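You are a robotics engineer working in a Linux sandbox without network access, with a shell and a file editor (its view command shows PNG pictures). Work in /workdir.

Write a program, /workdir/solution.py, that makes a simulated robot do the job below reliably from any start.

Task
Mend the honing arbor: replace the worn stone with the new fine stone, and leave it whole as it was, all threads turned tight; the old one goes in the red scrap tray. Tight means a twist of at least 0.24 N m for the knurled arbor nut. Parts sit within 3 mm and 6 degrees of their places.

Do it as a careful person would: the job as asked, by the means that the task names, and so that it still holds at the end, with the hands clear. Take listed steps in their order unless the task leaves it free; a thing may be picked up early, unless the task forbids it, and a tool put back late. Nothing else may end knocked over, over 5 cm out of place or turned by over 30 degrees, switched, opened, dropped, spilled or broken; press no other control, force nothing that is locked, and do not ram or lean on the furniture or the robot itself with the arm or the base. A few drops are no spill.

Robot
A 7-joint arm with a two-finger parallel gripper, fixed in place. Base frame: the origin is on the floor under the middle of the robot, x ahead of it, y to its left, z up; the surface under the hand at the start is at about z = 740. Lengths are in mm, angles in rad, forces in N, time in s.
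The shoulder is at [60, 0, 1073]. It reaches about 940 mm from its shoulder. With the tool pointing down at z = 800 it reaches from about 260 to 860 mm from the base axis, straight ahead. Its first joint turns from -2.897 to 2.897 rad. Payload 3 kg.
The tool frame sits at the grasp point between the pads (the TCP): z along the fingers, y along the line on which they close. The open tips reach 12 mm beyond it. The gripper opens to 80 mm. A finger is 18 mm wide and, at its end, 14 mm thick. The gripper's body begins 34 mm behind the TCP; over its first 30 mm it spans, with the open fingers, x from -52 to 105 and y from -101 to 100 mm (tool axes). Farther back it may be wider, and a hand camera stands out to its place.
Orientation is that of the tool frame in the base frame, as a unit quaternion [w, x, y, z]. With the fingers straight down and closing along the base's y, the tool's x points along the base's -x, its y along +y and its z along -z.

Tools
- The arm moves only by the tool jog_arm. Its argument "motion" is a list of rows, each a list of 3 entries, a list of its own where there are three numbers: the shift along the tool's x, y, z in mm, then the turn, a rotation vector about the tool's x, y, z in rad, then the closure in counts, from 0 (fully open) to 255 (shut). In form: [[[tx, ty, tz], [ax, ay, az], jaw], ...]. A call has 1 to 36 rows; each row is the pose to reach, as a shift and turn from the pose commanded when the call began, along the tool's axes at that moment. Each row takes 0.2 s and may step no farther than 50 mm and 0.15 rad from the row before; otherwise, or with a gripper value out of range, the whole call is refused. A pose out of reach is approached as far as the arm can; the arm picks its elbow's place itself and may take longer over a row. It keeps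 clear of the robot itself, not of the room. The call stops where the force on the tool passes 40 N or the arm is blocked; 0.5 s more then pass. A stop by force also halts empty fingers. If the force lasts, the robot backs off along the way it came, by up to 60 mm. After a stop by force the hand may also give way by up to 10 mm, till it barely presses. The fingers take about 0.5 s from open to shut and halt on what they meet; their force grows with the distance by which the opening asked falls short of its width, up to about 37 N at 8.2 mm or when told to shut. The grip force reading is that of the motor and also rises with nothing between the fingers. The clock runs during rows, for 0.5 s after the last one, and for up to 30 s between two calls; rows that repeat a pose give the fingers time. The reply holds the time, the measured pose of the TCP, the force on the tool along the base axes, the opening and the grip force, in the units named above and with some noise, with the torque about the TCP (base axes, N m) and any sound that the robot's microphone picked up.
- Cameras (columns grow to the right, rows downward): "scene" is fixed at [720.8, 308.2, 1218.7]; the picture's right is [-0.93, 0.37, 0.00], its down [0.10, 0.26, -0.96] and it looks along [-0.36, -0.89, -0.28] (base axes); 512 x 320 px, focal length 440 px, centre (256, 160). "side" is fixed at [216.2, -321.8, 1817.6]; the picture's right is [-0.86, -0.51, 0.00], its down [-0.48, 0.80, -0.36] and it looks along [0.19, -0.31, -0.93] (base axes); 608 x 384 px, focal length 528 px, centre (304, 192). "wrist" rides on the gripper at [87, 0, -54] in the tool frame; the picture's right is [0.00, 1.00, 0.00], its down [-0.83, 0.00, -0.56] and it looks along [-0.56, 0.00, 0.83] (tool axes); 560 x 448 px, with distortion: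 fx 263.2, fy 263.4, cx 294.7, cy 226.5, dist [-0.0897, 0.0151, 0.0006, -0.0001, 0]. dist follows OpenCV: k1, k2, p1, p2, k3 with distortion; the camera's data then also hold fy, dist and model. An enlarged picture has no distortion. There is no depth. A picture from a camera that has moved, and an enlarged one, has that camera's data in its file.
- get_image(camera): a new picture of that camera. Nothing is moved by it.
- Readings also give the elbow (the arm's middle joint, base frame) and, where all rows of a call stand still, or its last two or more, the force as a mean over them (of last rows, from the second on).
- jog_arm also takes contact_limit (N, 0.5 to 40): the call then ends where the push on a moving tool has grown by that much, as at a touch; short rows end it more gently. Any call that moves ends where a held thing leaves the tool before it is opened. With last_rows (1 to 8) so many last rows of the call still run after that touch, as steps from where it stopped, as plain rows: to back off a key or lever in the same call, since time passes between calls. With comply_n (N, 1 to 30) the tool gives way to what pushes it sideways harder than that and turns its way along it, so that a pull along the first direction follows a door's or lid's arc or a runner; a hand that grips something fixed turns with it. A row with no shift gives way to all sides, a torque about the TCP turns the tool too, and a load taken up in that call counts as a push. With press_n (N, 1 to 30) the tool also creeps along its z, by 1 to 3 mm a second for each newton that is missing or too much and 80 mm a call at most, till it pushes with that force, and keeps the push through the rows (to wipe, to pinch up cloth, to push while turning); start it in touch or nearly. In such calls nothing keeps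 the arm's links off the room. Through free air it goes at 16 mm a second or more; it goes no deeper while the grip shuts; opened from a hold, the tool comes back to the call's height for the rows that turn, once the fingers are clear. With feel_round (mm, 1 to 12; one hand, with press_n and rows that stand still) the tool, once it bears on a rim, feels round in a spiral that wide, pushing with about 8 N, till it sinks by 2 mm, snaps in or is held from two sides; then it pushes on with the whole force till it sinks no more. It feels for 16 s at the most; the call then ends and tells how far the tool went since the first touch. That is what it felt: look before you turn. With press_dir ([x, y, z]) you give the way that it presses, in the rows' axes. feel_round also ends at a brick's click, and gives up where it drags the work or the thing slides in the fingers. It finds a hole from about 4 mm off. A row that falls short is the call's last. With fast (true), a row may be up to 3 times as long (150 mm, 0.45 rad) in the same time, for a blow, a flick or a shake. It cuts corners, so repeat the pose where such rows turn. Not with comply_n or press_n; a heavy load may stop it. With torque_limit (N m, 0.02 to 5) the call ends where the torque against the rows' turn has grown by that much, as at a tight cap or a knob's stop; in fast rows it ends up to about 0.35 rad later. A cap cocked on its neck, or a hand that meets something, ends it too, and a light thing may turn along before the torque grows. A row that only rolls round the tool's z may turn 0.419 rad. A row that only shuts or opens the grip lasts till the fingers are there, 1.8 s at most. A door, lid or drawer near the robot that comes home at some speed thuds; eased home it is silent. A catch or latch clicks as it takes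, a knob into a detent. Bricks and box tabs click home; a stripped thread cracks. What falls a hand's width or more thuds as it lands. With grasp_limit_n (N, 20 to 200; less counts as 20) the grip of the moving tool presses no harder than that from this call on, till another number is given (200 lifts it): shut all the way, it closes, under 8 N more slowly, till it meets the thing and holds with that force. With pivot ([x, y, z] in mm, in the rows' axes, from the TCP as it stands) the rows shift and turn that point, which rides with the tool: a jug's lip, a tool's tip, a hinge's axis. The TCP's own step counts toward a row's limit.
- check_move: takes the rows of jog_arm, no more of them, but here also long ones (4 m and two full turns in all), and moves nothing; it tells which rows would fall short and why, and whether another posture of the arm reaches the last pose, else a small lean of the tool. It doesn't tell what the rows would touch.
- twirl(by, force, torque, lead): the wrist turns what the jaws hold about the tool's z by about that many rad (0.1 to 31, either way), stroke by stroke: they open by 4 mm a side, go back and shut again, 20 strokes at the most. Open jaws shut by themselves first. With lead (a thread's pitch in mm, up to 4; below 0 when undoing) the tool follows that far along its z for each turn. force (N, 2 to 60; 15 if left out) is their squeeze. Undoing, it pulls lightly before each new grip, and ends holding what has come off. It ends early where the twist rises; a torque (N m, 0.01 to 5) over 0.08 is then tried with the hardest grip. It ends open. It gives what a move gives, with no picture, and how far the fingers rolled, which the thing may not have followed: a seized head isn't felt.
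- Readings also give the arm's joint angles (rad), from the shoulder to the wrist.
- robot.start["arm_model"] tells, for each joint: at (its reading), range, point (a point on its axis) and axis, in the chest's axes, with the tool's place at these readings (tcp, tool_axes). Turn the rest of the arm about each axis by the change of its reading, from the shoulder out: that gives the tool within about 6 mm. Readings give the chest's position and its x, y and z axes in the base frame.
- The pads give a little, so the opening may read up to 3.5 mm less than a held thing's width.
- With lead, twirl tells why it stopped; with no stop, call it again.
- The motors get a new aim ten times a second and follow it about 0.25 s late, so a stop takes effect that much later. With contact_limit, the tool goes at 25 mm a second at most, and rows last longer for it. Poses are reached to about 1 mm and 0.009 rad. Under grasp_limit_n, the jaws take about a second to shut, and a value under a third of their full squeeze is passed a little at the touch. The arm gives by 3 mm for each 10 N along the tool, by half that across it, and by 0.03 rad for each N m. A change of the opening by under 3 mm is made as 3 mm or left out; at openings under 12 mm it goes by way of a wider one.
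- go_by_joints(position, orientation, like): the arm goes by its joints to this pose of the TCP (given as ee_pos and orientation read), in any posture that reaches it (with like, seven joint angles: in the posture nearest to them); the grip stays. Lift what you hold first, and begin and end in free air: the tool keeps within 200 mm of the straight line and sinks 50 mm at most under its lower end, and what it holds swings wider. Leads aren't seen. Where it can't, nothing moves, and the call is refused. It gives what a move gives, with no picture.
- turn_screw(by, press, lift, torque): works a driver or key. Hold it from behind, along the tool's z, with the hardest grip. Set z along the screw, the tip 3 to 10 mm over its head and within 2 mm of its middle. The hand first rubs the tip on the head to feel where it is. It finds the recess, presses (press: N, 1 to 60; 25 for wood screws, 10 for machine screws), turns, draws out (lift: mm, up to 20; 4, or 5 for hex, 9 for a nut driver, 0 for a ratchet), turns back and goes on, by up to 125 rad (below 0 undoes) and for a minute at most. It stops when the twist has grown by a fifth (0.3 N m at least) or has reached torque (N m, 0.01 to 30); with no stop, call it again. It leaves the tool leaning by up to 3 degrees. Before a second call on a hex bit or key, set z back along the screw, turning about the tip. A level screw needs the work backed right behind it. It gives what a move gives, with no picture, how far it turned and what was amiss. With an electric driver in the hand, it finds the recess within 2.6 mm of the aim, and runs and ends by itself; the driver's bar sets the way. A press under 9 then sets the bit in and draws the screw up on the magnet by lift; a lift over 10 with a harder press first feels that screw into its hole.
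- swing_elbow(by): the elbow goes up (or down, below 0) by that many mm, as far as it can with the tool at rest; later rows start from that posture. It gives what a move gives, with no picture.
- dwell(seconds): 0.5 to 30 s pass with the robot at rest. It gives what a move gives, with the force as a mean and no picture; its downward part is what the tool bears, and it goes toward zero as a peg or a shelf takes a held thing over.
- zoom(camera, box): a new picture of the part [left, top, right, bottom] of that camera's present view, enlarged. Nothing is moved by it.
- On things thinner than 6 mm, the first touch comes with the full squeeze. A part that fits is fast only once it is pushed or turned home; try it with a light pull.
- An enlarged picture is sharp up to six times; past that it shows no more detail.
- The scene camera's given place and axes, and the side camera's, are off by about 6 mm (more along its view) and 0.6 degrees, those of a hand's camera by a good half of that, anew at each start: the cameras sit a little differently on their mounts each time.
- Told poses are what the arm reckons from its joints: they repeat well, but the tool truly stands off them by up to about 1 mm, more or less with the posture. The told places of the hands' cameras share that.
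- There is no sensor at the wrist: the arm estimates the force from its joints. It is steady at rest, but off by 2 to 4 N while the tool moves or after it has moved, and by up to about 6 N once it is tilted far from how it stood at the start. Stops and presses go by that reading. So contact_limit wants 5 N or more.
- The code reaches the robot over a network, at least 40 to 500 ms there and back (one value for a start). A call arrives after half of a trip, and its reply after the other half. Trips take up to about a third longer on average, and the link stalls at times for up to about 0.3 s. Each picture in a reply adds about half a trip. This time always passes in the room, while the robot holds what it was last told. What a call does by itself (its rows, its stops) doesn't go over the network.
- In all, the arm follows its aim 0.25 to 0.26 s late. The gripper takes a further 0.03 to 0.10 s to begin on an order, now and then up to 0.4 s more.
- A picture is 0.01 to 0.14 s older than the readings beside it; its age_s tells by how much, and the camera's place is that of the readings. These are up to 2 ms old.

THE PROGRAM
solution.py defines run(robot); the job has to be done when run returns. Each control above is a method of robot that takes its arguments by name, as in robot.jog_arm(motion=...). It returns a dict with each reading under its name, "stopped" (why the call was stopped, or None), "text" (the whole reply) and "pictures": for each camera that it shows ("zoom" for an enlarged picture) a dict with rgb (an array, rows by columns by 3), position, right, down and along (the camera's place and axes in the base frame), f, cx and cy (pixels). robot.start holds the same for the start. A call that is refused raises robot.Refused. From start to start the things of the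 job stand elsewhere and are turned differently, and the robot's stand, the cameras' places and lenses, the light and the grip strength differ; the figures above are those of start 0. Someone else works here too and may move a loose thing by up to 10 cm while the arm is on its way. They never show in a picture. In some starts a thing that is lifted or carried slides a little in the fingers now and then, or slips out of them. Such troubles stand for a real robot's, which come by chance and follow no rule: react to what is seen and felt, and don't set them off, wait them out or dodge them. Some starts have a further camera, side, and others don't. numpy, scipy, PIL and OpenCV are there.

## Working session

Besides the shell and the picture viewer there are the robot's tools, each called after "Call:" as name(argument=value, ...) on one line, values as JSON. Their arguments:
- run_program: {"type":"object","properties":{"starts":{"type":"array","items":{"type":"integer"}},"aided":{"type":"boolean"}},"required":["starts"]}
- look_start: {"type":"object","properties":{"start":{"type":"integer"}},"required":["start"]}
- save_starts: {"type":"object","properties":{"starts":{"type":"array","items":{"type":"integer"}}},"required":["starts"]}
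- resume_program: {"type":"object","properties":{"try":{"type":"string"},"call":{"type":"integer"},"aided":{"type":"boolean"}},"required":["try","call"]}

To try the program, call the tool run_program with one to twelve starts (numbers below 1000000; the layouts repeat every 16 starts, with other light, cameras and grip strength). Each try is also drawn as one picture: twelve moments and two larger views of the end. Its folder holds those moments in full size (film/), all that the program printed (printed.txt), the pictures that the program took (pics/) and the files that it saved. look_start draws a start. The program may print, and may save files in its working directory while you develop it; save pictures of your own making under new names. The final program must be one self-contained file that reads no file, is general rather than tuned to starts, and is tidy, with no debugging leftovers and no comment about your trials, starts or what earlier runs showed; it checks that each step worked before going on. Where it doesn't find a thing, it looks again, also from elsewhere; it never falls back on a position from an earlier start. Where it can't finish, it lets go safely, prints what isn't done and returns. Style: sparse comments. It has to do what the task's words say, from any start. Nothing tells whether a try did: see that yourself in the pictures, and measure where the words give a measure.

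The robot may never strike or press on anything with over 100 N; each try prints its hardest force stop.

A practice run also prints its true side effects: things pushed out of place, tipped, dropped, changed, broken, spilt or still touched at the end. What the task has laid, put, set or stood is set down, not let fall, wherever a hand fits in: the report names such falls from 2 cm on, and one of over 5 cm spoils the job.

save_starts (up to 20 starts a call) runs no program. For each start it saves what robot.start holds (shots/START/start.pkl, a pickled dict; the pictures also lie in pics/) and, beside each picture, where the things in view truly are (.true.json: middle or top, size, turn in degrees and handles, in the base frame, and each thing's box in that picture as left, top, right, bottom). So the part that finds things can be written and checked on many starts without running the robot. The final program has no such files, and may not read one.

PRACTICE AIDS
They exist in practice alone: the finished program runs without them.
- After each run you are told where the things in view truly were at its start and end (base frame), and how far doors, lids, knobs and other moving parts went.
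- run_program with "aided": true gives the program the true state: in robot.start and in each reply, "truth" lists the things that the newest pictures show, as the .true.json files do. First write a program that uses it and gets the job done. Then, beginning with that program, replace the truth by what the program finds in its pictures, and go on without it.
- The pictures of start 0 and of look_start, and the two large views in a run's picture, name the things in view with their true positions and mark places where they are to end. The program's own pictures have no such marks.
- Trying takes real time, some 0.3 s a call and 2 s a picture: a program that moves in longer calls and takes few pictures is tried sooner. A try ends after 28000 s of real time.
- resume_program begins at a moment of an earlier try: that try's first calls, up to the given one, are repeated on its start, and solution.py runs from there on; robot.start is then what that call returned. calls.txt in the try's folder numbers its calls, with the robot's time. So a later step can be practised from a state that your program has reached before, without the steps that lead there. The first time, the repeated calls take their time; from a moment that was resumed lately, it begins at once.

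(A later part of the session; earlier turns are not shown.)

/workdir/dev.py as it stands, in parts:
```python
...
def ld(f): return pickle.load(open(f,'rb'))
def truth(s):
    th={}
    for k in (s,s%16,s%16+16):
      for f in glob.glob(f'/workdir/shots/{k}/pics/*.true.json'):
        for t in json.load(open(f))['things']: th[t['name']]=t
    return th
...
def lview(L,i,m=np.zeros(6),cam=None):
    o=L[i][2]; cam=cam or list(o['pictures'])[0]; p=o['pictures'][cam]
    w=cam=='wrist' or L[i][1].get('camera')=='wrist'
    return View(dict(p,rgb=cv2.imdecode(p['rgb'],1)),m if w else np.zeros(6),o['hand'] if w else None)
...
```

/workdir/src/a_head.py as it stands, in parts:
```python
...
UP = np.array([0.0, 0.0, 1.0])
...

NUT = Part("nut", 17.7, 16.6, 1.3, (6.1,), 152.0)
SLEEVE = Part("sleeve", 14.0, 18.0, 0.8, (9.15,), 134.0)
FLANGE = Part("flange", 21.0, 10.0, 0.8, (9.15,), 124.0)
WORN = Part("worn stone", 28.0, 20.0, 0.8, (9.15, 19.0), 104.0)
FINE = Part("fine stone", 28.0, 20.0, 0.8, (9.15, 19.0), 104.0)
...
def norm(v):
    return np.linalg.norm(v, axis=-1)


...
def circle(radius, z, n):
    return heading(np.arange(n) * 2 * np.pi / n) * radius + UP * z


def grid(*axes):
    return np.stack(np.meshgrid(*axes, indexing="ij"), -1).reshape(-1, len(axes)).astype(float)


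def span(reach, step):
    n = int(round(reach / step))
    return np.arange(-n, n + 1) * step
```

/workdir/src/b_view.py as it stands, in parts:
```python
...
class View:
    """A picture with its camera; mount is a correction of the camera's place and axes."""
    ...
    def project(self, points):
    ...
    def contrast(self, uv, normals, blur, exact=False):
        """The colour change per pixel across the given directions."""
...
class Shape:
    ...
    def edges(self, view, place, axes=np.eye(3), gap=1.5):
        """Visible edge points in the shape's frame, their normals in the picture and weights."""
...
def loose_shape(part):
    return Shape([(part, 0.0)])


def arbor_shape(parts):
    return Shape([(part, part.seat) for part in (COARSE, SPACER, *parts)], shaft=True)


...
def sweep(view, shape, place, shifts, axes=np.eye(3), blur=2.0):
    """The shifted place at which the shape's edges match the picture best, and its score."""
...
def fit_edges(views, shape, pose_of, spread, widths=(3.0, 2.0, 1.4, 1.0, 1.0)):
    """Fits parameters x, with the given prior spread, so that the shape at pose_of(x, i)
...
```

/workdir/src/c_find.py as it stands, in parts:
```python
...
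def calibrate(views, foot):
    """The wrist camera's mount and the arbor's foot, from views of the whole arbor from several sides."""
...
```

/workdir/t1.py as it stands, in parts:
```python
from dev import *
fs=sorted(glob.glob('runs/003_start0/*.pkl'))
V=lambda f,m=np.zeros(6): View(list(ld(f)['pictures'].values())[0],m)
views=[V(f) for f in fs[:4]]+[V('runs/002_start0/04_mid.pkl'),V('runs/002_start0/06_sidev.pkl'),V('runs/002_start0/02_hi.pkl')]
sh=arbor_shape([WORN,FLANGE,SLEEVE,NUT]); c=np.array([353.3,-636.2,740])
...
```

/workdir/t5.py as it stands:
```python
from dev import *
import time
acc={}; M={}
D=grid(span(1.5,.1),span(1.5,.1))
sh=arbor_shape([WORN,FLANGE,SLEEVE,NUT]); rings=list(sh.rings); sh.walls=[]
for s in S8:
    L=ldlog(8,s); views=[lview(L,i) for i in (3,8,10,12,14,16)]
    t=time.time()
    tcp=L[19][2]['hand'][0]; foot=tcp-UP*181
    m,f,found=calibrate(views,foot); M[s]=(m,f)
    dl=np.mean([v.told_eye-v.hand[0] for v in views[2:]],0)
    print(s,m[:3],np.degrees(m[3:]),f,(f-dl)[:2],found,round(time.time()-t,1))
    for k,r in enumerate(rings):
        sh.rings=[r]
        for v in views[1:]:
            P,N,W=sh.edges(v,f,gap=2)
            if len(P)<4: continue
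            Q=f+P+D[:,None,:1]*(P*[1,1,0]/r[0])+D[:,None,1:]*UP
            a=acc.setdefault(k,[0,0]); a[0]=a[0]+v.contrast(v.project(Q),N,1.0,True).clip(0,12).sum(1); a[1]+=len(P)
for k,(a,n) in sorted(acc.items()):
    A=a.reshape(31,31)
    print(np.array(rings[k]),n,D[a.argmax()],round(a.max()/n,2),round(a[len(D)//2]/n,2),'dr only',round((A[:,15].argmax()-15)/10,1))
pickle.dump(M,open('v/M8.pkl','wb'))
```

```bash
cd /workdir && sed -i 's/Part("nut", 17.7, 16.6, 1.3, (6.1,)/Part("nut", 17.8, 16.6, 0.9, (6.25,)/; s/28.0, 20.0, 0.8/28.0, 20.0, 1.0/; s/21.0, 10.0, 0.8/21.0, 10.0, 1.0/' src/a_head.py && sed -i 's/span(1.5,.1),span(1.5,.1)/span(.6,.04),span(.6,.04)/; s/-15)\/10,1/-15)*.04,2/' t5.py && python3 t5.py && cat > t6.py <<'E'
from dev import *
fs=sorted(glob.glob('runs/003_start0/*.pkl'))
V=lambda f,m=np.zeros(6): View(list(ld(f)['pictures'].values())[0],m)
views=[V(f) for f in fs[:4]]+[V('runs/002_start0/06_sidev.pkl'),V('runs/002_start0/02_hi.pkl')]
m,f,found=calibrate(views,np.array([353,-636,739.6])); print(m[:3],np.degrees(m[3:]),f,found)
def radial(v,p,z,rs):
    C=circle(1,0,90); Q=p+rs[:,None,None]*C+UP*z
    a=v.project(Q[len(rs)//2]+.1*np.cross(UP,C))-v.project(Q[len(rs)//2]); N=a[:,::-1]*[1,-1]/norm(a)[:,None]
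    c=v.contrast(v.project(Q),N,1.0,True).clip(0,15).mean(1)
    return [(round(float(rs[i]),2),round(float(c[i]),1)) for i in range(1,len(rs)-1) if c[i]>c[i-1] and c[i]>c[i+1] and c[i]>2.5]
for i,part,p in ((5,NUT,[191,-524]),(10,SLEEVE,[282,-483]),(14,FLANGE,[373,-440]),(2,FINE,[459,-704])):
    v=V(fs[i],m); sh=loose_shape(part); p,s=sweep(v,sh,np.r_[p,f[2]],grid(span(8,.5),span(8,.5),[0]))
    x,fo=fit_edges([v],sh,lambda x,i:(p+x,np.eye(3)),[3,3,.1]); x2,fo2=fit_edges([v],sh,lambda x,i:(p+x,np.eye(3)),[3,3,3]); print(part.name,p+x,s,fo,x2,radial(v,p+x,part.height,np.arange(4,30,.05)))
for i,parts in ((6,[WORN,FLANGE,SLEEVE]),(11,[WORN,FLANGE]),(15,[WORN])):
    v=V(fs[i],m); sh=arbor_shape(parts)
    x,fo=fit_edges([v],sh,lambda x,i:(f+x,np.eye(3)),[3,3,.1]); print(x,fo,radial(v,f+x,parts[-1].seat+parts[-1].height,np.arange(4,30,.05)))
    for r in sh.rings[-2:]:
        sh.rings=[r]; sh.walls=[]; P,N,W=sh.edges(v,f,gap=.5); D=grid(span(.6,.05),span(2,.1))
        Q=f+P+D[:,None,:1]*(P*[1,1,0]/r[0])+D[:,None,1:]*UP; a=v.contrast(v.project(Q),N,1.0,True).clip(0,15).mean(1); print('   ',r,D[a.argmax()],a.max())
E
python3 t6.py
```

```text
1 [0.59 0.24 0.53] [-0.38 -0.22 -0.21] [635.62 423.93 740.4 ] [636.52 424.28] [0.78 0.59 0.72 0.7  0.68 0.75] 3.3
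2 [0.08 2.61 2.49] [ 0.12 -0.07 -0.07] [496.16 565.74 740.2 ] [495.14 565.74] [0.7  0.54 0.61 0.65 0.64 0.69] 3.2
3 [ 0.49  3.22 -1.21] [ 0.23 -0.27 -0.1 ] [637.09 425.2  740.11] [636.59 424.63] [0.76 0.59 0.67 0.7  0.7  0.75] 3.1
4 [-1.45 -0.53 -2.3 ] [ 0.38  0.15 -0.04] [636.1  493.86 739.1 ] [636.02 494.66] [0.77 0.56 0.64 0.71 0.69 0.74] 3.1
5 [-0.32 -2.21 -3.4 ] [-0.06  0.07 -0.02] [199.41 699.43 740.2 ] [200.04 700.33] [0.76 0.57 0.68 0.69 0.67 0.72] 3.2
7 [-4.68 -2.84 -1.1 ] [-0.23  0.13  0.18] [751.75 -98.97 739.82] [751.23 -99.3 ] [0.78 0.61 0.66 0.68 0.71 0.75] 3.2
9 [2.22 3.29 1.37] [-0.07  0.09 -0.05] [635.78 423.01 739.8 ] [636.55 422.61] [0.73 0.51 0.63 0.65 0.63 0.71] 3.2
10 [-3.18  1.34  2.97] [-0.22 -0.11  0.04] [ 354.16 -635.61  740.01] [ 353.69 -636.21] [0.79 0.64 0.75 0.71 0.69 0.74] 3.2
12 [-2.85 -2.59  0.61] [0.17 0.24 0.14] [699.87 -97.97 740.  ] [699.87 -99.02] [0.78 0.65 0.7  0.71 0.68 0.73] 3.3
14 [2.83 0.96 0.53] [-0.18 -0.02 -0.19] [635.44 424.23 741.  ] [636.59 424.13] [0.77 0.58 0.71 0.69 0.66 0.73] 3.2
15 [-2.4   1.23  0.58] [-0.39 -0.   -0.06] [750.27 -98.51 740.  ] [750.09 -99.34] [0.77 0.58 0.67 0.69 0.7  0.74] 3.1
16 [ 0.19 -0.86 -0.45] [ 0.4  -0.12 -0.29] [ 353.68 -637.2   740.2 ] [ 353.18 -636.7 ] [0.75 0.58 0.69 0.7  0.67 0.75] 3.3
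[27. 90.  1.] 1745 [0.08 0.48] 9.91 9.86 dr only -0.04
[28.  89.   0.4] 2231 [-0.04  0.6 ] 6.19 5.81 dr only -0.2
[28.  71.   0.5] 2157 [-0.12 -0.08] 10.32 10.22 dr only -0.12
[ 27. 124.   1.] 3674 [0.36 0.6 ] 8.94 7.76 dr only 0.6
[ 28.  123.    0.4] 3896 [-0.12  0.24] 9.45 9.25 dr only -0.16
[ 28.  105.    0.5] 2157 [-0.04  0.2 ] 8.21 8.11 dr only -0.08
[ 20. 134.   1.] 2211 [0.44 0.6 ] 10.5 10.18 dr only 0.16
[ 21.  133.    0.4] 2416 [-0.12 -0.04] 11.87 11.81 dr only -0.12
[ 21.  125.    0.5] 1753 [-0.32 -0.6 ] 6.13 5.82 dr only -0.16
[ 14.  134.8   0.5] 968 [-0.28 -0.6 ] 5.92 5.82 dr only -0.04
[ 16.9 168.6   1. ] 3180 [0.04 0.12] 10.04 9.98 dr only 0.04
[ 17.8 167.7   0.4] 3300 [-0.16  0.08] 9.68 9.33 dr only -0.16
[ 17.8 152.9   0.5] 1539 [-0.6  0.6] 4.69 4.03 dr only -0.4
[  6.25 168.6    1.  ] 1140 [0.12 0.08] 10.3 10.14 dr only 0.08
[-3.7  -6.71 -5.29] [ 0.2   0.04 -0.2 ] [ 354.9 -636.3  739.6] [0.72 0.76 0.72 0.7  0.76 0.71]
nut [ 192.69 -524.21  739.58] 0.8870870435300745 [0.79] [ 0.27  0.12 -0.22] [(6.3, 13.3), (16.9, 15.0), (18.05, 6.2)]
sleeve [ 283.   -482.69  739.58] 0.9176681238740964 [0.75] [ 0.12 -0.44 -0.32] [(7.55, 8.8), (9.15, 10.2), (13.5, 14.2)]
flange [ 374.49 -439.56  739.57] 0.8407835933492819 [0.78] [ 0.57 -0.72 -0.24] [(7.65, 7.8), (9.15, 12.0), (20.05, 14.0), (21.05, 6.8)]
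fine stone [ 460.25 -702.98  739.59] 0.8846177480385886 [0.73] [ 1.04 -0.53 -0.37] [(18.95, 12.5), (27.15, 10.4), (28.1, 8.6)]
[-0.3   0.13  0.03] [0.75] [(5.3, 4.7), (6.45, 8.8), (6.6, 8.8), (7.9, 10.8), (8.4, 9.3), (9.05, 9.5), (10.3, 2.8), (10.45, 2.8), (10.7, 2.8), (10.85, 2.7), (13.35, 12.6), (14.2, 8.0), (29.85, 2.6)]
    (4.8, 166.5, 2.0) [0.2 0.2] 14.663089915313718Traceback (most recent call last):
  File "/workdir/t6.py", line 19, in <module>
    Q=f+P+D[:,None,:1]*(P*[1,1,0]/r[0])+D[:,None,1:]*UP; a=v.contrast(v.project(Q),N,1.0,True).clip(0,15).mean(1); print('   ',r,D[a.argmax()],a.max())
                                                           ~~~~~~~~~~^^^^^^^^^^^^^^^^^^^^^^^^^
  File "<string>", line 164, in contrast
  File "<string>", line 164, in <genexpr>
cv2.error: OpenCV(4.12.0) /io/opencv/modules/imgproc/src/imgwarp.cpp:1703: error: (-215:Assertion failed) !_map1.empty() in function 'remap'
```

```bash
cd /workdir && ls && ls runs | tail -30 && wc -l src/* && cat src/a_head.py src/b_view.py
```

```text
dev.py
devlog.py
lib0.py
mont.py
pics
runs
shots
solution.py
src
start0
summ.py
t1.py
t2.py
t3.py
t4.py
t5.py
t6.py
tile.py
v
002_start0
003_start0
004_start0
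005_start0
006_start0
008_start1
008_start10
008_start12
008_start14
008_start15
008_start16
008_start2
008_start3
008_start4
008_start5
008_start7
008_start9
   78 src/a_head.py
  212 src/b_view.py
   61 src/c_find.py
  141 src/d_arm.py
  492 total
"""Mend the honing arbor: swap the worn stone for the fine one and scrap the worn one.

Lengths are in mm, in the base frame. A part's place is the middle of its underside.
"""
from dataclasses import dataclass

import cv2
import numpy as np
from scipy import ndimage
from scipy.spatial.transform import Rotation

UP = np.array([0.0, 0.0, 1.0])
NOMINAL_BENCH = 740.0


class Trouble(Exception):
    """A step could not be done."""


@dataclass(frozen=True)
class Part:
    name: str
    radius: float
    height: float
    chamfer: float
    marks: tuple  # radii of the circles seen on its top face
    seat: float  # height of its underside over the bench when on the arbor


NUT = Part("nut", 17.8, 16.6, 0.9, (6.25,), 152.0)
SLEEVE = Part("sleeve", 14.0, 18.0, 0.8, (9.15,), 134.0)
FLANGE = Part("flange", 21.0, 10.0, 1.0, (9.15,), 124.0)
WORN = Part("worn stone", 28.0, 20.0, 1.0, (9.15, 19.0), 104.0)
FINE = Part("fine stone", 28.0, 20.0, 1.0, (9.15, 19.0), 104.0)
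SPACER = Part("spacer", 19.0, 14.0, 0.8, (), 90.0)
COARSE = Part("coarse stone", 28.0, 20.0, 1.0, (), 70.0)

SHAFT_TOP = 166.5
PITCH = 1.75


def turn(rotvec):
    return Rotation.from_rotvec(rotvec).as_matrix()


def rotvec(matrix):
    return Rotation.from_matrix(matrix).as_rotvec()


def norm(v):
    return np.linalg.norm(v, axis=-1)


def wrap(angle):
    return (angle + np.pi) % (2 * np.pi) - np.pi


def heading(angle):
    return np.stack([np.cos(angle), np.sin(angle), np.zeros_like(angle, float)], -1)


def at_height(point, z):
    return np.array([point[0], point[1], z], float)


def circle(radius, z, n):
    return heading(np.arange(n) * 2 * np.pi / n) * radius + UP * z


def grid(*axes):
    return np.stack(np.meshgrid(*axes, indexing="ij"), -1).reshape(-1, len(axes)).astype(float)


def span(reach, step):
    n = int(round(reach / step))
    return np.arange(-n, n + 1) * step


# ---------------------------------------------------------------- pictures

class View:
    """A picture with its camera; mount is a correction of the camera's place and axes."""

    def __init__(self, picture, mount=np.zeros(6), hand=None):
        self.rgb = np.asarray(picture["rgb"], np.float32)
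        self.size = np.array(self.rgb.shape[1::-1])
        self.told_eye = np.array(picture["position"], float)
        self.told_axes = np.column_stack([picture[k] for k in ("right", "down", "along")])
        self.focal = np.array([picture["f"], picture.get("fy", picture["f"])])
        self.centre = np.array([picture["cx"], picture["cy"]]) - 0.5
        self.dist = picture.get("dist")
        self.hand = hand
        self.gradients = {}
        self.masks = None
        self.remount(mount)

    def remount(self, mount):
        self.eye = self.told_eye + self.told_axes @ mount[:3]
        self.axes = self.told_axes @ turn(mount[3:])

    def project(self, points):
        local = (points - self.eye) @ self.axes
        xy = local[..., :2] / np.maximum(local[..., 2:], 1.0)
        r2 = (xy ** 2).sum(-1)
        if self.dist is not None:
            k1, k2, p1, p2, k3 = self.dist
            x, y = xy[..., 0], xy[..., 1]
            gain = 1 + r2 * (k1 + r2 * (k2 + r2 * k3))
            xy = np.stack([x * gain + 2 * p1 * x * y + p2 * (r2 + 2 * x * x),
                           y * gain + 2 * p2 * x * y + p1 * (r2 + 2 * y * y)], -1)
        behind = (local[..., 2] < 1) | (r2 > 4)
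        return np.where(behind[..., None], -1e4, xy * self.focal + self.centre)

    def shows(self, points):
        """Which points fall in the picture and are not behind the robot's own hand."""
        uv = self.project(points)
        shown = ((uv > 2) & (uv < self.size - 3)).all(-1)
        if self.hand is None:
            return shown
        tcp, axes, opening = self.hand
        eye = (self.eye - tcp) @ axes
        ray = (points - self.eye) @ axes + 1e-9
        for low, high in hand_boxes(opening)[:-1]:
            a, b = (low - 1.5 - eye) / ray, (high + 1.5 - eye) / ray
            enter, leave = np.minimum(a, b).max(-1), np.maximum(a, b).min(-1)
            shown &= (enter > leave) | (enter > 1) | (leave < 0)
        return shown

    def sample(self, image, uv):
        cols = np.clip(np.rint(uv[..., 0]), 0, self.size[0] - 1).astype(int)
        rows = np.clip(np.rint(uv[..., 1]), 0, self.size[1] - 1).astype(int)
        return image[rows, cols]

    def colour(self, points):
        return self.sample(self.rgb, self.project(points))

    def mask(self, name):
        if self.masks is None:
            r, g, b = np.moveaxis(cv2.GaussianBlur(self.rgb, (0, 0), 0.8) + 4, -1, 0)
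            wood = (r > 1.22 * b) & (g > 1.1 * b) & (r > g) & (r < 1.55 * g) & (r > 45)
            level = np.median(g[wood]) if wood.any() else 128
            self.masks = {
                "wood": wood,
                "blue": (b > 1.25 * r) & (b > 1.08 * g),
                "green": (g > 1.08 * r) & (g > 1.02 * b),
                "red": (r > 1.75 * g) & (r > 1.75 * b),
                "white": (b > 0.72 * r) & (b < 1.2 * r) & (g > 0.8 * level),
            }
        return self.masks[name]

    def share(self, name, points, seen=True, doubt=1.0):
        """The share of the visible points (last axis) that have the named colour."""
        seen = self.shows(points) & seen
        hits = self.sample(self.mask(name), self.project(points)) & seen
        return hits.sum(-1) / (seen.sum(-1) + doubt)

    def contrast(self, uv, normals, blur, exact=False):
        """The colour change per pixel across the given directions."""
        if blur not in self.gradients:
            image = cv2.GaussianBlur(16 * np.sqrt(self.rgb + 8), (0, 0), blur)
            self.gradients[blur] = [cv2.Sobel(image, cv2.CV_32F, *d) / 8 for d in ((1, 0), (0, 1))]
        if exact:
            where = uv.astype(np.float32)
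            gx, gy = (cv2.remap(g, where, None, cv2.INTER_CUBIC) for g in self.gradients[blur])
        else:
            gx, gy = (self.sample(g, uv) for g in self.gradients[blur])
        return norm(gx * normals[..., :1] + gy * normals[..., 1:])


def hand_boxes(opening):
    """Corners of boxes round the fingers, the body and, last, the camera, in the tool frame."""
    h = opening / 2
    boxes = []
    for x, y0, y1, z0, z1 in ((9, 0, 14.5, -7, 12), (10, 7, 21, -17, -7), (10.5, 11, 27, -34, -17)):
        boxes += [((-x, h + y0, z0), (x, h + y1, z1)), ((-x, -h - y1, z0), (x, -h - y0, z1))]
    boxes += [((-18, -104, -126), (18, 101, -34)), ((-52, -17, -80), (-30, 17, -37)),
              ((72, -13, -73), (106, 13, -37))]
    return np.array(boxes, float)


class Shape:
    """The edges of round parts stacked on one axis."""

    def __init__(self, stack, shaft=False):
        self.rings, self.walls, self.solids = [], [], []
        for part, z in stack:
            r, c, top = part.radius, part.chamfer, z + part.height
            self.rings += [(r - c, top, 1.0), (r, top - c, 0.4), (r, z + c, 0.5)]
            self.rings += [(mark, top, 1.0) for mark in part.marks]
            self.walls.append((r, z + c, top - c))
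            self.solids += [(r, z + c, top - c), (r - c, z - 0.3, top)]
        if shaft:
            self.rings += [(4.8, SHAFT_TOP, 2.0), (8.0, SHAFT_TOP - 22, 1.0)]
            self.walls += [(8.0, 70.0, SHAFT_TOP - 22), (5.9, SHAFT_TOP - 18, SHAFT_TOP - 1.5)]
            self.solids += self.walls[-2:]

    def hides(self, eye, points):
        ray = eye - points
        flat = (ray[..., :2] ** 2).sum(-1) + 1e-9
        nearest = -(points[..., :2] * ray[..., :2]).sum(-1) / flat
        hidden = np.zeros(nearest.shape, bool)
        for r, z0, z1 in self.solids:
            a, b = ((z - points[..., 2]) / (ray[..., 2] + 1e-9) for z in (z0 + 0.1, z1 - 0.1))
            first, last = np.maximum(np.minimum(a, b), 0), np.minimum(np.maximum(a, b), 1)
            t = np.minimum(np.maximum(nearest, first), last)
            hidden |= (first < last) & (norm((points + t[..., None] * ray)[..., :2]) < r - 0.15)
        return hidden

    def edges(self, view, place, axes=np.eye(3), gap=1.5):
        """Visible edge points in the shape's frame, their normals in the picture and weights."""
        eye = (view.eye - place) @ axes
        rows = []
        for r, z, weight in self.rings:
            points = circle(r, z, max(12, int(2 * np.pi * r / gap)))
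            rows.append((points, np.cross(UP, points) / r, np.full(len(points), weight)))
        for r, z0, z1 in self.walls:
            if norm(eye[:2]) > 1.2 * r:
                zs = np.arange(z0 + 1, z1, gap)
                for side in (-1, 1):
                    angle = np.arctan2(eye[1], eye[0]) + side * np.arccos(r / norm(eye[:2]))
                    rows.append((heading(angle) * r + np.outer(zs, UP), np.tile(UP, (len(zs), 1)),
                                 np.full(len(zs), 0.5)))
        points, tangents, weights = (np.concatenate(column) for column in zip(*rows))
        world = place + points @ axes.T
        keep = ~self.hides(eye, points) & view.shows(world)
        along = view.project(world + 0.1 * tangents @ axes.T) - view.project(world)
        normals = along[:, ::-1] * [1, -1] / (norm(along)[:, None] + 1e-12)
        return points[keep], normals[keep], weights[keep]


def loose_shape(part):
    return Shape([(part, 0.0)])


def arbor_shape(parts):
    return Shape([(part, part.seat) for part in (COARSE, SPACER, *parts)], shaft=True)


def strength(contrast, half):
    return contrast ** 2 / (contrast ** 2 + half ** 2)


def sweep(view, shape, place, shifts, axes=np.eye(3), blur=2.0):
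    """The shifted place at which the shape's edges match the picture best, and its score."""
    points, normals, weights = shape.edges(view, place, axes, gap=3.0)
    if len(points) < 12:
        return place, 0.0
    uv = view.project(place + shifts[:, None] + points @ axes.T)
    across = view.contrast(uv, normals, blur)
    along = view.contrast(uv, normals[:, ::-1] * [1, -1], blur)
    scores = strength(np.maximum(across - along, 0), 3.0 / blur) @ weights / weights.sum()
    return place + shifts[scores.argmax()], scores.max()


def fit_edges(views, shape, pose_of, spread, widths=(3.0, 2.0, 1.4, 1.0, 1.0)):
    """Fits parameters x, with the given prior spread, so that the shape at pose_of(x, i)
    lies on the edges of view i. Gives x and, for each view, the share of edges found."""
    spread = np.asarray(spread, float)
    x = np.zeros(len(spread))
    offsets = span(8, 0.5)
    for width in widths:
        lhs, rhs, found = np.diag(spread ** -2), -x / spread ** 2, []
        for i, view in enumerate(views):
            points, normals, weights = shape.edges(view, *pose_of(x, i))
            if len(points) < 12:
                found.append(0.0)
                continue

            def pixels(values):
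                place, axes = pose_of(values, i)
                return view.project(place + points @ axes.T)

            moved = [pixels(x + step) for step in np.diag(spread * 1e-3)]
            uv = pixels(x)
            slope = np.stack([((m - uv) * normals).sum(1) for m in moved], 1) / (spread * 1e-3)
            c = view.contrast(uv[:, None] + offsets[:, None] * normals[:, None],
                              normals[:, None], 1.0, exact=True)
            before, here, after = c[:, :-2], c[:, 1:-1], c[:, 2:]
            peak = (here > before) & (here >= after)
            where = offsets[1:-1] + peak * 0.25 * (after - before) / np.maximum(2 * here - before - after, 1e-6)
            votes = peak * strength(here, 3.5) * np.exp(-0.5 * (where / width) ** 2)
            miss = where[np.arange(len(votes)), votes.argmax(1)]
            trust = weights * votes.max(1)
            lhs += 0.3 * slope.T @ (slope * trust[:, None])
            rhs += 0.3 * slope.T @ (miss * trust)
            found.append(trust.sum() / weights.sum())
        x = x + np.linalg.solve(lhs, rhs)
    return x, np.array(found)
```

```bash
cd /workdir && cat src/c_find.py src/d_arm.py && cat devlog.py dev.py
```

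```text
# ---------------------------------------------------------------- finding things

def arbor_likeness(view, feet):
    """How much the picture looks like the arbor standing on each foot point, from 0 to 1."""
    front = (view.eye - feet) * [1, 1, 0]
    front = (front / (norm(front)[:, None] + 1e-6))[:, None]
    left = np.cross(UP, front)

    def share(name, radius, z, angles):
        a = np.radians(angles)[:, None]
        return view.share(name, feet[:, None] + radius * (np.cos(a) * front + np.sin(a) * left) + z * UP)

    plate = share("blue", 45, 13, [-130, -100, -70, -40, 0, 40, 70, 100, 130])
    stone = share("green", 28, 80, [-50, -25, 0, 25, 50])
    bench = share("wood", 108, 0, [-120, -90, -60, -30, 0, 30, 60, 90, 120])
    return np.cbrt(plate * stone * bench)


def spot_arbor(views):
    """The arbor's rough foot point, or None."""
    def best(feet):
        scores = np.array([arbor_likeness(view, feet) for view in views])
        total = (scores ** 3).sum(0)
        top = feet[total.argmax()]
        near = (total >= 0.85 * total.max()) & (norm(feet - top) < 40)
        return feet[near].mean(0), scores[:, total.argmax()].max()

    feet = grid(span(1000, 9), span(1000, 9), [NOMINAL_BENCH])
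    feet = feet[(norm(feet[:, :2]) > 300) & (norm(feet[:, :2]) < 1000)]
    foot, _ = best(feet)
    foot, score = best(foot + grid(span(30, 2), span(30, 2), [0]))
    return foot if score > 0.55 else None


def calibrate(views, foot):
    """The wrist camera's mount and the arbor's foot, from views of the whole arbor from several sides."""
    shape = arbor_shape([WORN, FLANGE, SLEEVE, NUT])
    spread = np.array([4.0] * 3 + [0.007] * 3 + [20, 20, 0.05])
    rows, seen = [np.diag(1 / spread)], [np.zeros(9)]
    for view in views:
        view.remount(np.zeros(6))
        ray = foot + UP * NUT.seat - view.eye
        frame = np.array([view.axes[:, 0], np.cross(ray, view.axes[:, 0]), ray])
        frame /= norm(frame)[:, None]
        place, _ = sweep(view, shape, foot, grid(span(21, 1.5), span(21, 1.5), span(12, 6)) @ frame, blur=3.0)
        place, _ = sweep(view, shape, place, grid(span(2, 0.4), span(2, 0.4), span(8, 2)) @ frame)
        effect = np.hstack([-view.axes, -np.cross(view.axes.T, ray).T, np.eye(3)])
        weight = frame / np.array([[0.7], [0.7], [4.0]])
        rows.append(weight @ effect)
        seen.append(weight @ (place - foot))
    rough = np.linalg.lstsq(np.vstack(rows), np.concatenate(seen), rcond=None)[0]

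    def pose_of(x, i):
        views[i].remount(rough[:6] + x[:6])
        return foot + rough[6:] + x[6:9] + x[9 + 3 * i:12 + 3 * i], np.eye(3)

    x, found = fit_edges(views, shape, pose_of, [*spread, *[0.2] * 3 * len(views)],
                         widths=(4, 3, 3, 2, 2, 1.4, 1, 1))
    return rough[:6] + x[:6], foot + rough[6:] + x[6:9], found


# ---------------------------------------------------------------- the arm
# A pose is (x, y, z, swing, lean). At swing 0 the hand's camera points away from the
# shoulder; lean tips the fingers toward the camera's side and so raises the camera.

CAMERA_OUT, CAMERA_IN = 0.0, -np.pi
SHUT = 255


def pose(point, swing, lean=0.0):
    return np.array([*point, swing, lean], float)


def raised(p, z):
    return np.array([p[0], p[1], z, p[3], p[4]], float)


def jaw_for(opening):
    return int(np.clip(round(255 * (1 - opening / 80)), 0, SHUT))


class Arm:
    def __init__(self, robot):
        self.robot = robot
        model = robot.start["arm_model"]
        chest = np.array(robot.start["chest position"])
        self.zero = np.array(model["at"])
        self.limits = np.array(model["range"])
        self.pivots = np.array(model["point"]) + chest
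        self.spindles = np.array(model["axis"]) / norm(np.array(model["axis"]))[:, None]
        self.shoulder = self.pivots[1]
        self.jaw = 0
        self.mount = np.zeros(6)
        self.take(robot.start)
        self.home = self.aim = (self.tcp, self.axes)

    def take(self, reply):
        w, x, y, z = reply["orientation"]
        self.tcp = np.array(reply["ee_pos"], float)
        self.axes = Rotation.from_quat([x, y, z, w]).as_matrix()
        self.joints = np.array(reply["joint angles"])
        self.force = np.array(reply["contact_force"])
        self.twist = reply["wrist_torque"][2]
        self.opening = reply["grip_width"]
        self.text = reply["text"]

    def azimuth(self, point):
        return np.arctan2(point[..., 1] - self.shoulder[1], point[..., 0] - self.shoulder[0])

    def outward(self, point):
        return heading(self.azimuth(point))

    def axes_of(self, p):
        ahead, lean = heading(self.azimuth(p) + p[..., 3]), p[..., 4:]
        x = ahead * np.cos(lean) + UP * np.sin(lean)
        z = ahead * np.sin(lean) - UP * np.cos(lean)
        return np.stack([x, np.cross(z, x), z], -1)

    @property
    def pose(self):
        x, y, z = self.axes.T
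        swing = wrap(np.arctan2(y[0], -y[1]) - self.azimuth(self.tcp) + 2.2) - 2.2
        return pose(self.tcp, swing, np.arctan2(x[2], -z[2]))

    def forward(self, joints):
        """For rows of joint angles: each joint's place and axis, the TCP and the tool's axes."""
        rot, shift = np.tile(np.eye(3), (len(joints), 1, 1)), np.zeros((len(joints), 3))
        places, spindles = [], []
        for pivot, spindle, angle in zip(self.pivots, self.spindles, (joints - self.zero).T):
            places.append(rot @ pivot + shift)
            spindles.append(rot @ spindle)
            rot = rot @ turn(np.outer(angle, spindle))
            shift = places[-1] - rot @ pivot
        return np.stack(places, 1), np.stack(spindles, 1), rot @ self.home[0] + shift, rot @ self.home[1]

    def follow(self, joints, poses, rounds=3):
        """The least joint motion toward each pose, and by how much it falls short."""
        wanted = self.axes_of(poses)
        for i in range(rounds + 1):
            places, spindles, tcp, axes = self.forward(joints)
            error = np.hstack([poses[:, :3] - tcp, 300 * rotvec(wanted @ axes.transpose(0, 2, 1))])
            if i == rounds:
                return joints, norm(error)
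            jt = np.concatenate([np.cross(spindles, tcp[:, None] - places), 300 * spindles], 2)
            step = (jt @ np.linalg.solve(jt.transpose(0, 2, 1) @ jt + 60 * np.eye(6), error[..., None]))[..., 0]
            step /= np.maximum(1, np.abs(step).max(1, keepdims=True) / 0.3)
            joints = np.clip(joints + step, self.limits[:, 0] + 0.03, self.limits[:, 1] - 0.03)
            joints[:, 3] = np.maximum(joints[:, 3], 0.55)

    def jog(self, rows, bound=False, **options):
        """Runs rows of (shift, turn). A hand bound to something fixed stands off its aim."""
        motion = [[np.asarray(shift, float).tolist(), np.asarray(spin, float).tolist(), self.jaw]
                  for shift, spin in rows]
        reply = self.robot.jog_arm(motion=motion, **options)
        self.take(reply)
        if bound and not reply["stopped"]:
            place, axes = self.aim
            self.aim = (place + axes @ rows[-1][0], axes @ turn(rows[-1][1]))
        else:
            self.aim = (self.tcp, self.axes)
        return reply["stopped"]

    def move(self, goal, step=35.0, **options):
        """Goes straight to a pose; gives the reason if it was stopped."""
        start = self.pose
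        spin = abs(goal[3] - start[3] + wrap(self.azimuth(goal) - self.azimuth(start)))
        n = int(max(norm(goal[:3] - start[:3]) / step, np.hypot(spin, goal[4] - start[4]) / 0.12)) + 1
        poses = np.linspace(start, goal, n + 1)[1:]
        for chunk in np.array_split(poses, (n + 35) // 36):
            place, axes = self.aim
            rows = list(zip((chunk[:, :3] - place) @ axes, rotvec(axes.T @ self.axes_of(chunk))))
            stopped = self.jog(rows, **options)
            if stopped:
                return stopped
        return None

    def roll(self, angle, lead=0.0, step=0.35, **options):
        """Turns about the tool's z, following a thread of the given lead."""
        angles = np.linspace(0, angle, int(abs(angle) / step) + 2)[1:]
        return self.jog([(UP * a * lead / (2 * np.pi), UP * a) for a in angles], **options)

    def grip(self, jaw):
        self.jaw = jaw
        self.jog([(np.zeros(3), np.zeros(3))] * 2, bound=jaw == SHUT)

    def look(self, camera="wrist"):
        picture = self.robot.get_image(camera=camera)["pictures"][camera]
        return self.view_of(picture) if camera == "wrist" else View(picture)

    def view_of(self, picture):
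        return View(picture, self.mount, (self.tcp, self.axes, self.opening))

    def zoom(self, point, radius):
        """An enlarged wrist picture of a ball round the point."""
        lens = View(self.robot.start["pictures"]["wrist"], self.mount)
        as_at_start = self.home[0] + self.home[1] @ ((point - self.tcp) @ self.axes)
        half = np.clip(lens.focal[0] * radius / norm(as_at_start - lens.eye), 45, 200) * np.array([1.25, 1])
        middle = np.clip(lens.project(as_at_start), half, lens.size - half)
        box = [int(v) for v in (*(middle - half), *(middle + half))]
        return self.view_of(self.robot.zoom(camera="wrist", box=box)["pictures"]["zoom"])




_run = run
def run(robot):
    import pickle, os
    log = []
    def keep(name, kw, o):
        o2 = {k: v for k, v in o.items() if k != 'pictures'}
        o2['pictures'] = {c: dict(p, rgb=cv2.imencode('.png', p['rgb'])[1]) for c, p in o.get('pictures', {}).items()}
        log.append((name, kw, o2))
    class Proxy:
        start = robot.start
        Refused = robot.Refused
        def __getattr__(self, name):
            def call(**kw):
                o = getattr(robot, name)(**kw)
                keep(name, kw, o)
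                return o
            return call
    keep('start', {}, robot.start)
    import builtins
    globals()['print'] = lambda *a: builtins.print(f'[{len(log) - 1}]', *a)
    np.set_printoptions(precision=2, suppress=True, linewidth=200)
    try:
        _run(Proxy())
    finally:
        pickle.dump(log, open('log.pkl', 'wb'))
import glob,pickle,json,sys
exec(''.join(open(f).read() for f in sorted(glob.glob('/workdir/src/*.py'))))
def qR(q): return Rotation.from_quat([q[1],q[2],q[3],q[0]]).as_matrix()
def ld(f): return pickle.load(open(f,'rb'))
def truth(s):
    th={}
    for k in (s,s%16,s%16+16):
      for f in glob.glob(f'/workdir/shots/{k}/pics/*.true.json'):
        for t in json.load(open(f))['things']: th[t['name']]=t
    return th
def canvas(v,sc=2): return cv2.resize(v.rgb[:,:,::-1].astype(np.uint8),None,fx=sc,fy=sc,interpolation=cv2.INTER_CUBIC)
def dots(im,v,P,col=(0,255,0),sc=2,r=1):
    for u in v.project(np.asarray(P,float).reshape(-1,3)): cv2.circle(im,tuple(int(round(k)) for k in ((u+.5)*sc-.5)*16),16*r,col,-1,cv2.LINE_AA,4)
def tile(ims,n,out='/workdir/v/a.png',sc=1):
    ims=[cv2.resize(i,None,fx=sc,fy=sc,interpolation=cv2.INTER_AREA) for i in ims]
    H=max(i.shape[0] for i in ims);W=max(i.shape[1] for i in ims);R=(len(ims)+n-1)//n
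    M=np.zeros((R*H,n*W,3),np.uint8)
    for k,i in enumerate(ims): M[k//n*H:k//n*H+i.shape[0],k%n*W:k%n*W+i.shape[1]]=i
    cv2.imwrite(out,M)
np.set_printoptions(precision=2,suppress=True,linewidth=170)
def ldlog(run,s='*'):
    L=ld(glob.glob(f'/workdir/runs/{run:03d}_start{s}/log.pkl')[0])
    hand=None
    for n,kw,o in L:
        if 'ee_pos' in o: hand=(np.array(o['ee_pos']),qR(o['orientation']),o['grip_width'])
        o['hand']=hand
    return L
def lview(L,i,m=np.zeros(6),cam=None):
    o=L[i][2]; cam=cam or list(o['pictures'])[0]; p=o['pictures'][cam]
    w=cam=='wrist' or L[i][1].get('camera')=='wrist'
    return View(dict(p,rgb=cv2.imdecode(p['rgb'],1)),m if w else np.zeros(6),o['hand'] if w else None)
def startof(run): return int(glob.glob(f'/workdir/runs/{run:03d}_*')[0].split('start')[1])
class FakeRobot:
    def __init__(s,start): s.start=start

S8=[1,2,3,4,5,7,9,10,12,14,15,16]
CARD={1:(819,734,-37),2:(782,754,-34),3:(788,760,-58),4:(795,788,-32),5:(273,1008,0),7:(1119,-149,-99),9:(828,772,-52),10:(531,-852,-140),12:(1026,-158,-104),14:(897,677,-37),15:(1065,-111,-100),0:(588,-827,-127)}
```

```bash
cd /workdir && ls runs/008_start1 runs/008_start1/pics | head -40; cat runs/008_start1/calls.txt; python3 -c "
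from dev import *
for s in range(16):
    th=truth(s)
    print(s, {k:(np.round(v.get('middle',v.get('top'))).astype(int).tolist(), v.get('turn')) for k,v in th.items() if any(w in k for w in ['fine','tray','nut','bottle','gogg','leaf'])})
th=truth(0)
for k,v in th.items(): print(k,v)
"
```

```text
runs/008_start1:
calls.txt
film
film.png
log.pkl
pics
printed.txt
solution.py

runs/008_start1/pics:
000_scene.json
000_scene.png
000_side.json
000_side.png
000_wrist.json
000_wrist.png
002_wrist.json
002_wrist.png
003_zoom.json
003_zoom.png
006_wrist.json
006_wrist.png
008_wrist.json
008_wrist.png
009_zoom.json
009_zoom.png
012_zoom.json
012_zoom.png
014_zoom.json
014_zoom.png
017_zoom.json
017_zoom.png
019_zoom.json
019_zoom.png
1 3.1 s jog_arm
2 3.3 s get_image
3 4.3 s zoom
4 7.8 s jog_arm
5 8.0 s get_image
6 11.7 s jog_arm
7 11.9 s get_image
8 12.2 s zoom
9 13.9 s jog_arm
10 14.1 s zoom
11 17.6 s jog_arm
12 17.8 s zoom
13 24.1 s jog_arm
14 24.3 s zoom
15 27.9 s jog_arm
16 28.0 s zoom
17 29.6 s jog_arm
18 30.4 s jog_arm
19 32.7 s jog_arm
20 33.6 s jog_armAttributeError: 'NoneType' object has no attribute 'rint'

The above exception was the direct cause of the following exception:

Traceback (most recent call last):
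  File "<string>", line 5, in <module>
    print(s, {k:(np.round(v.get('middle',v.get('top'))).astype(int).tolist(), v.get('turn')) for k,v in th.items() if any(w in k for w in ['fine','tray','nut','bottle','gogg','leaf'])})
                 ~~~~~~~~^^^^^^^^^^^^^^^^^^^^^^^^^^^^^^
TypeError: loop of ufunc does not support argument 0 of type NoneType which has no callable rint method
```

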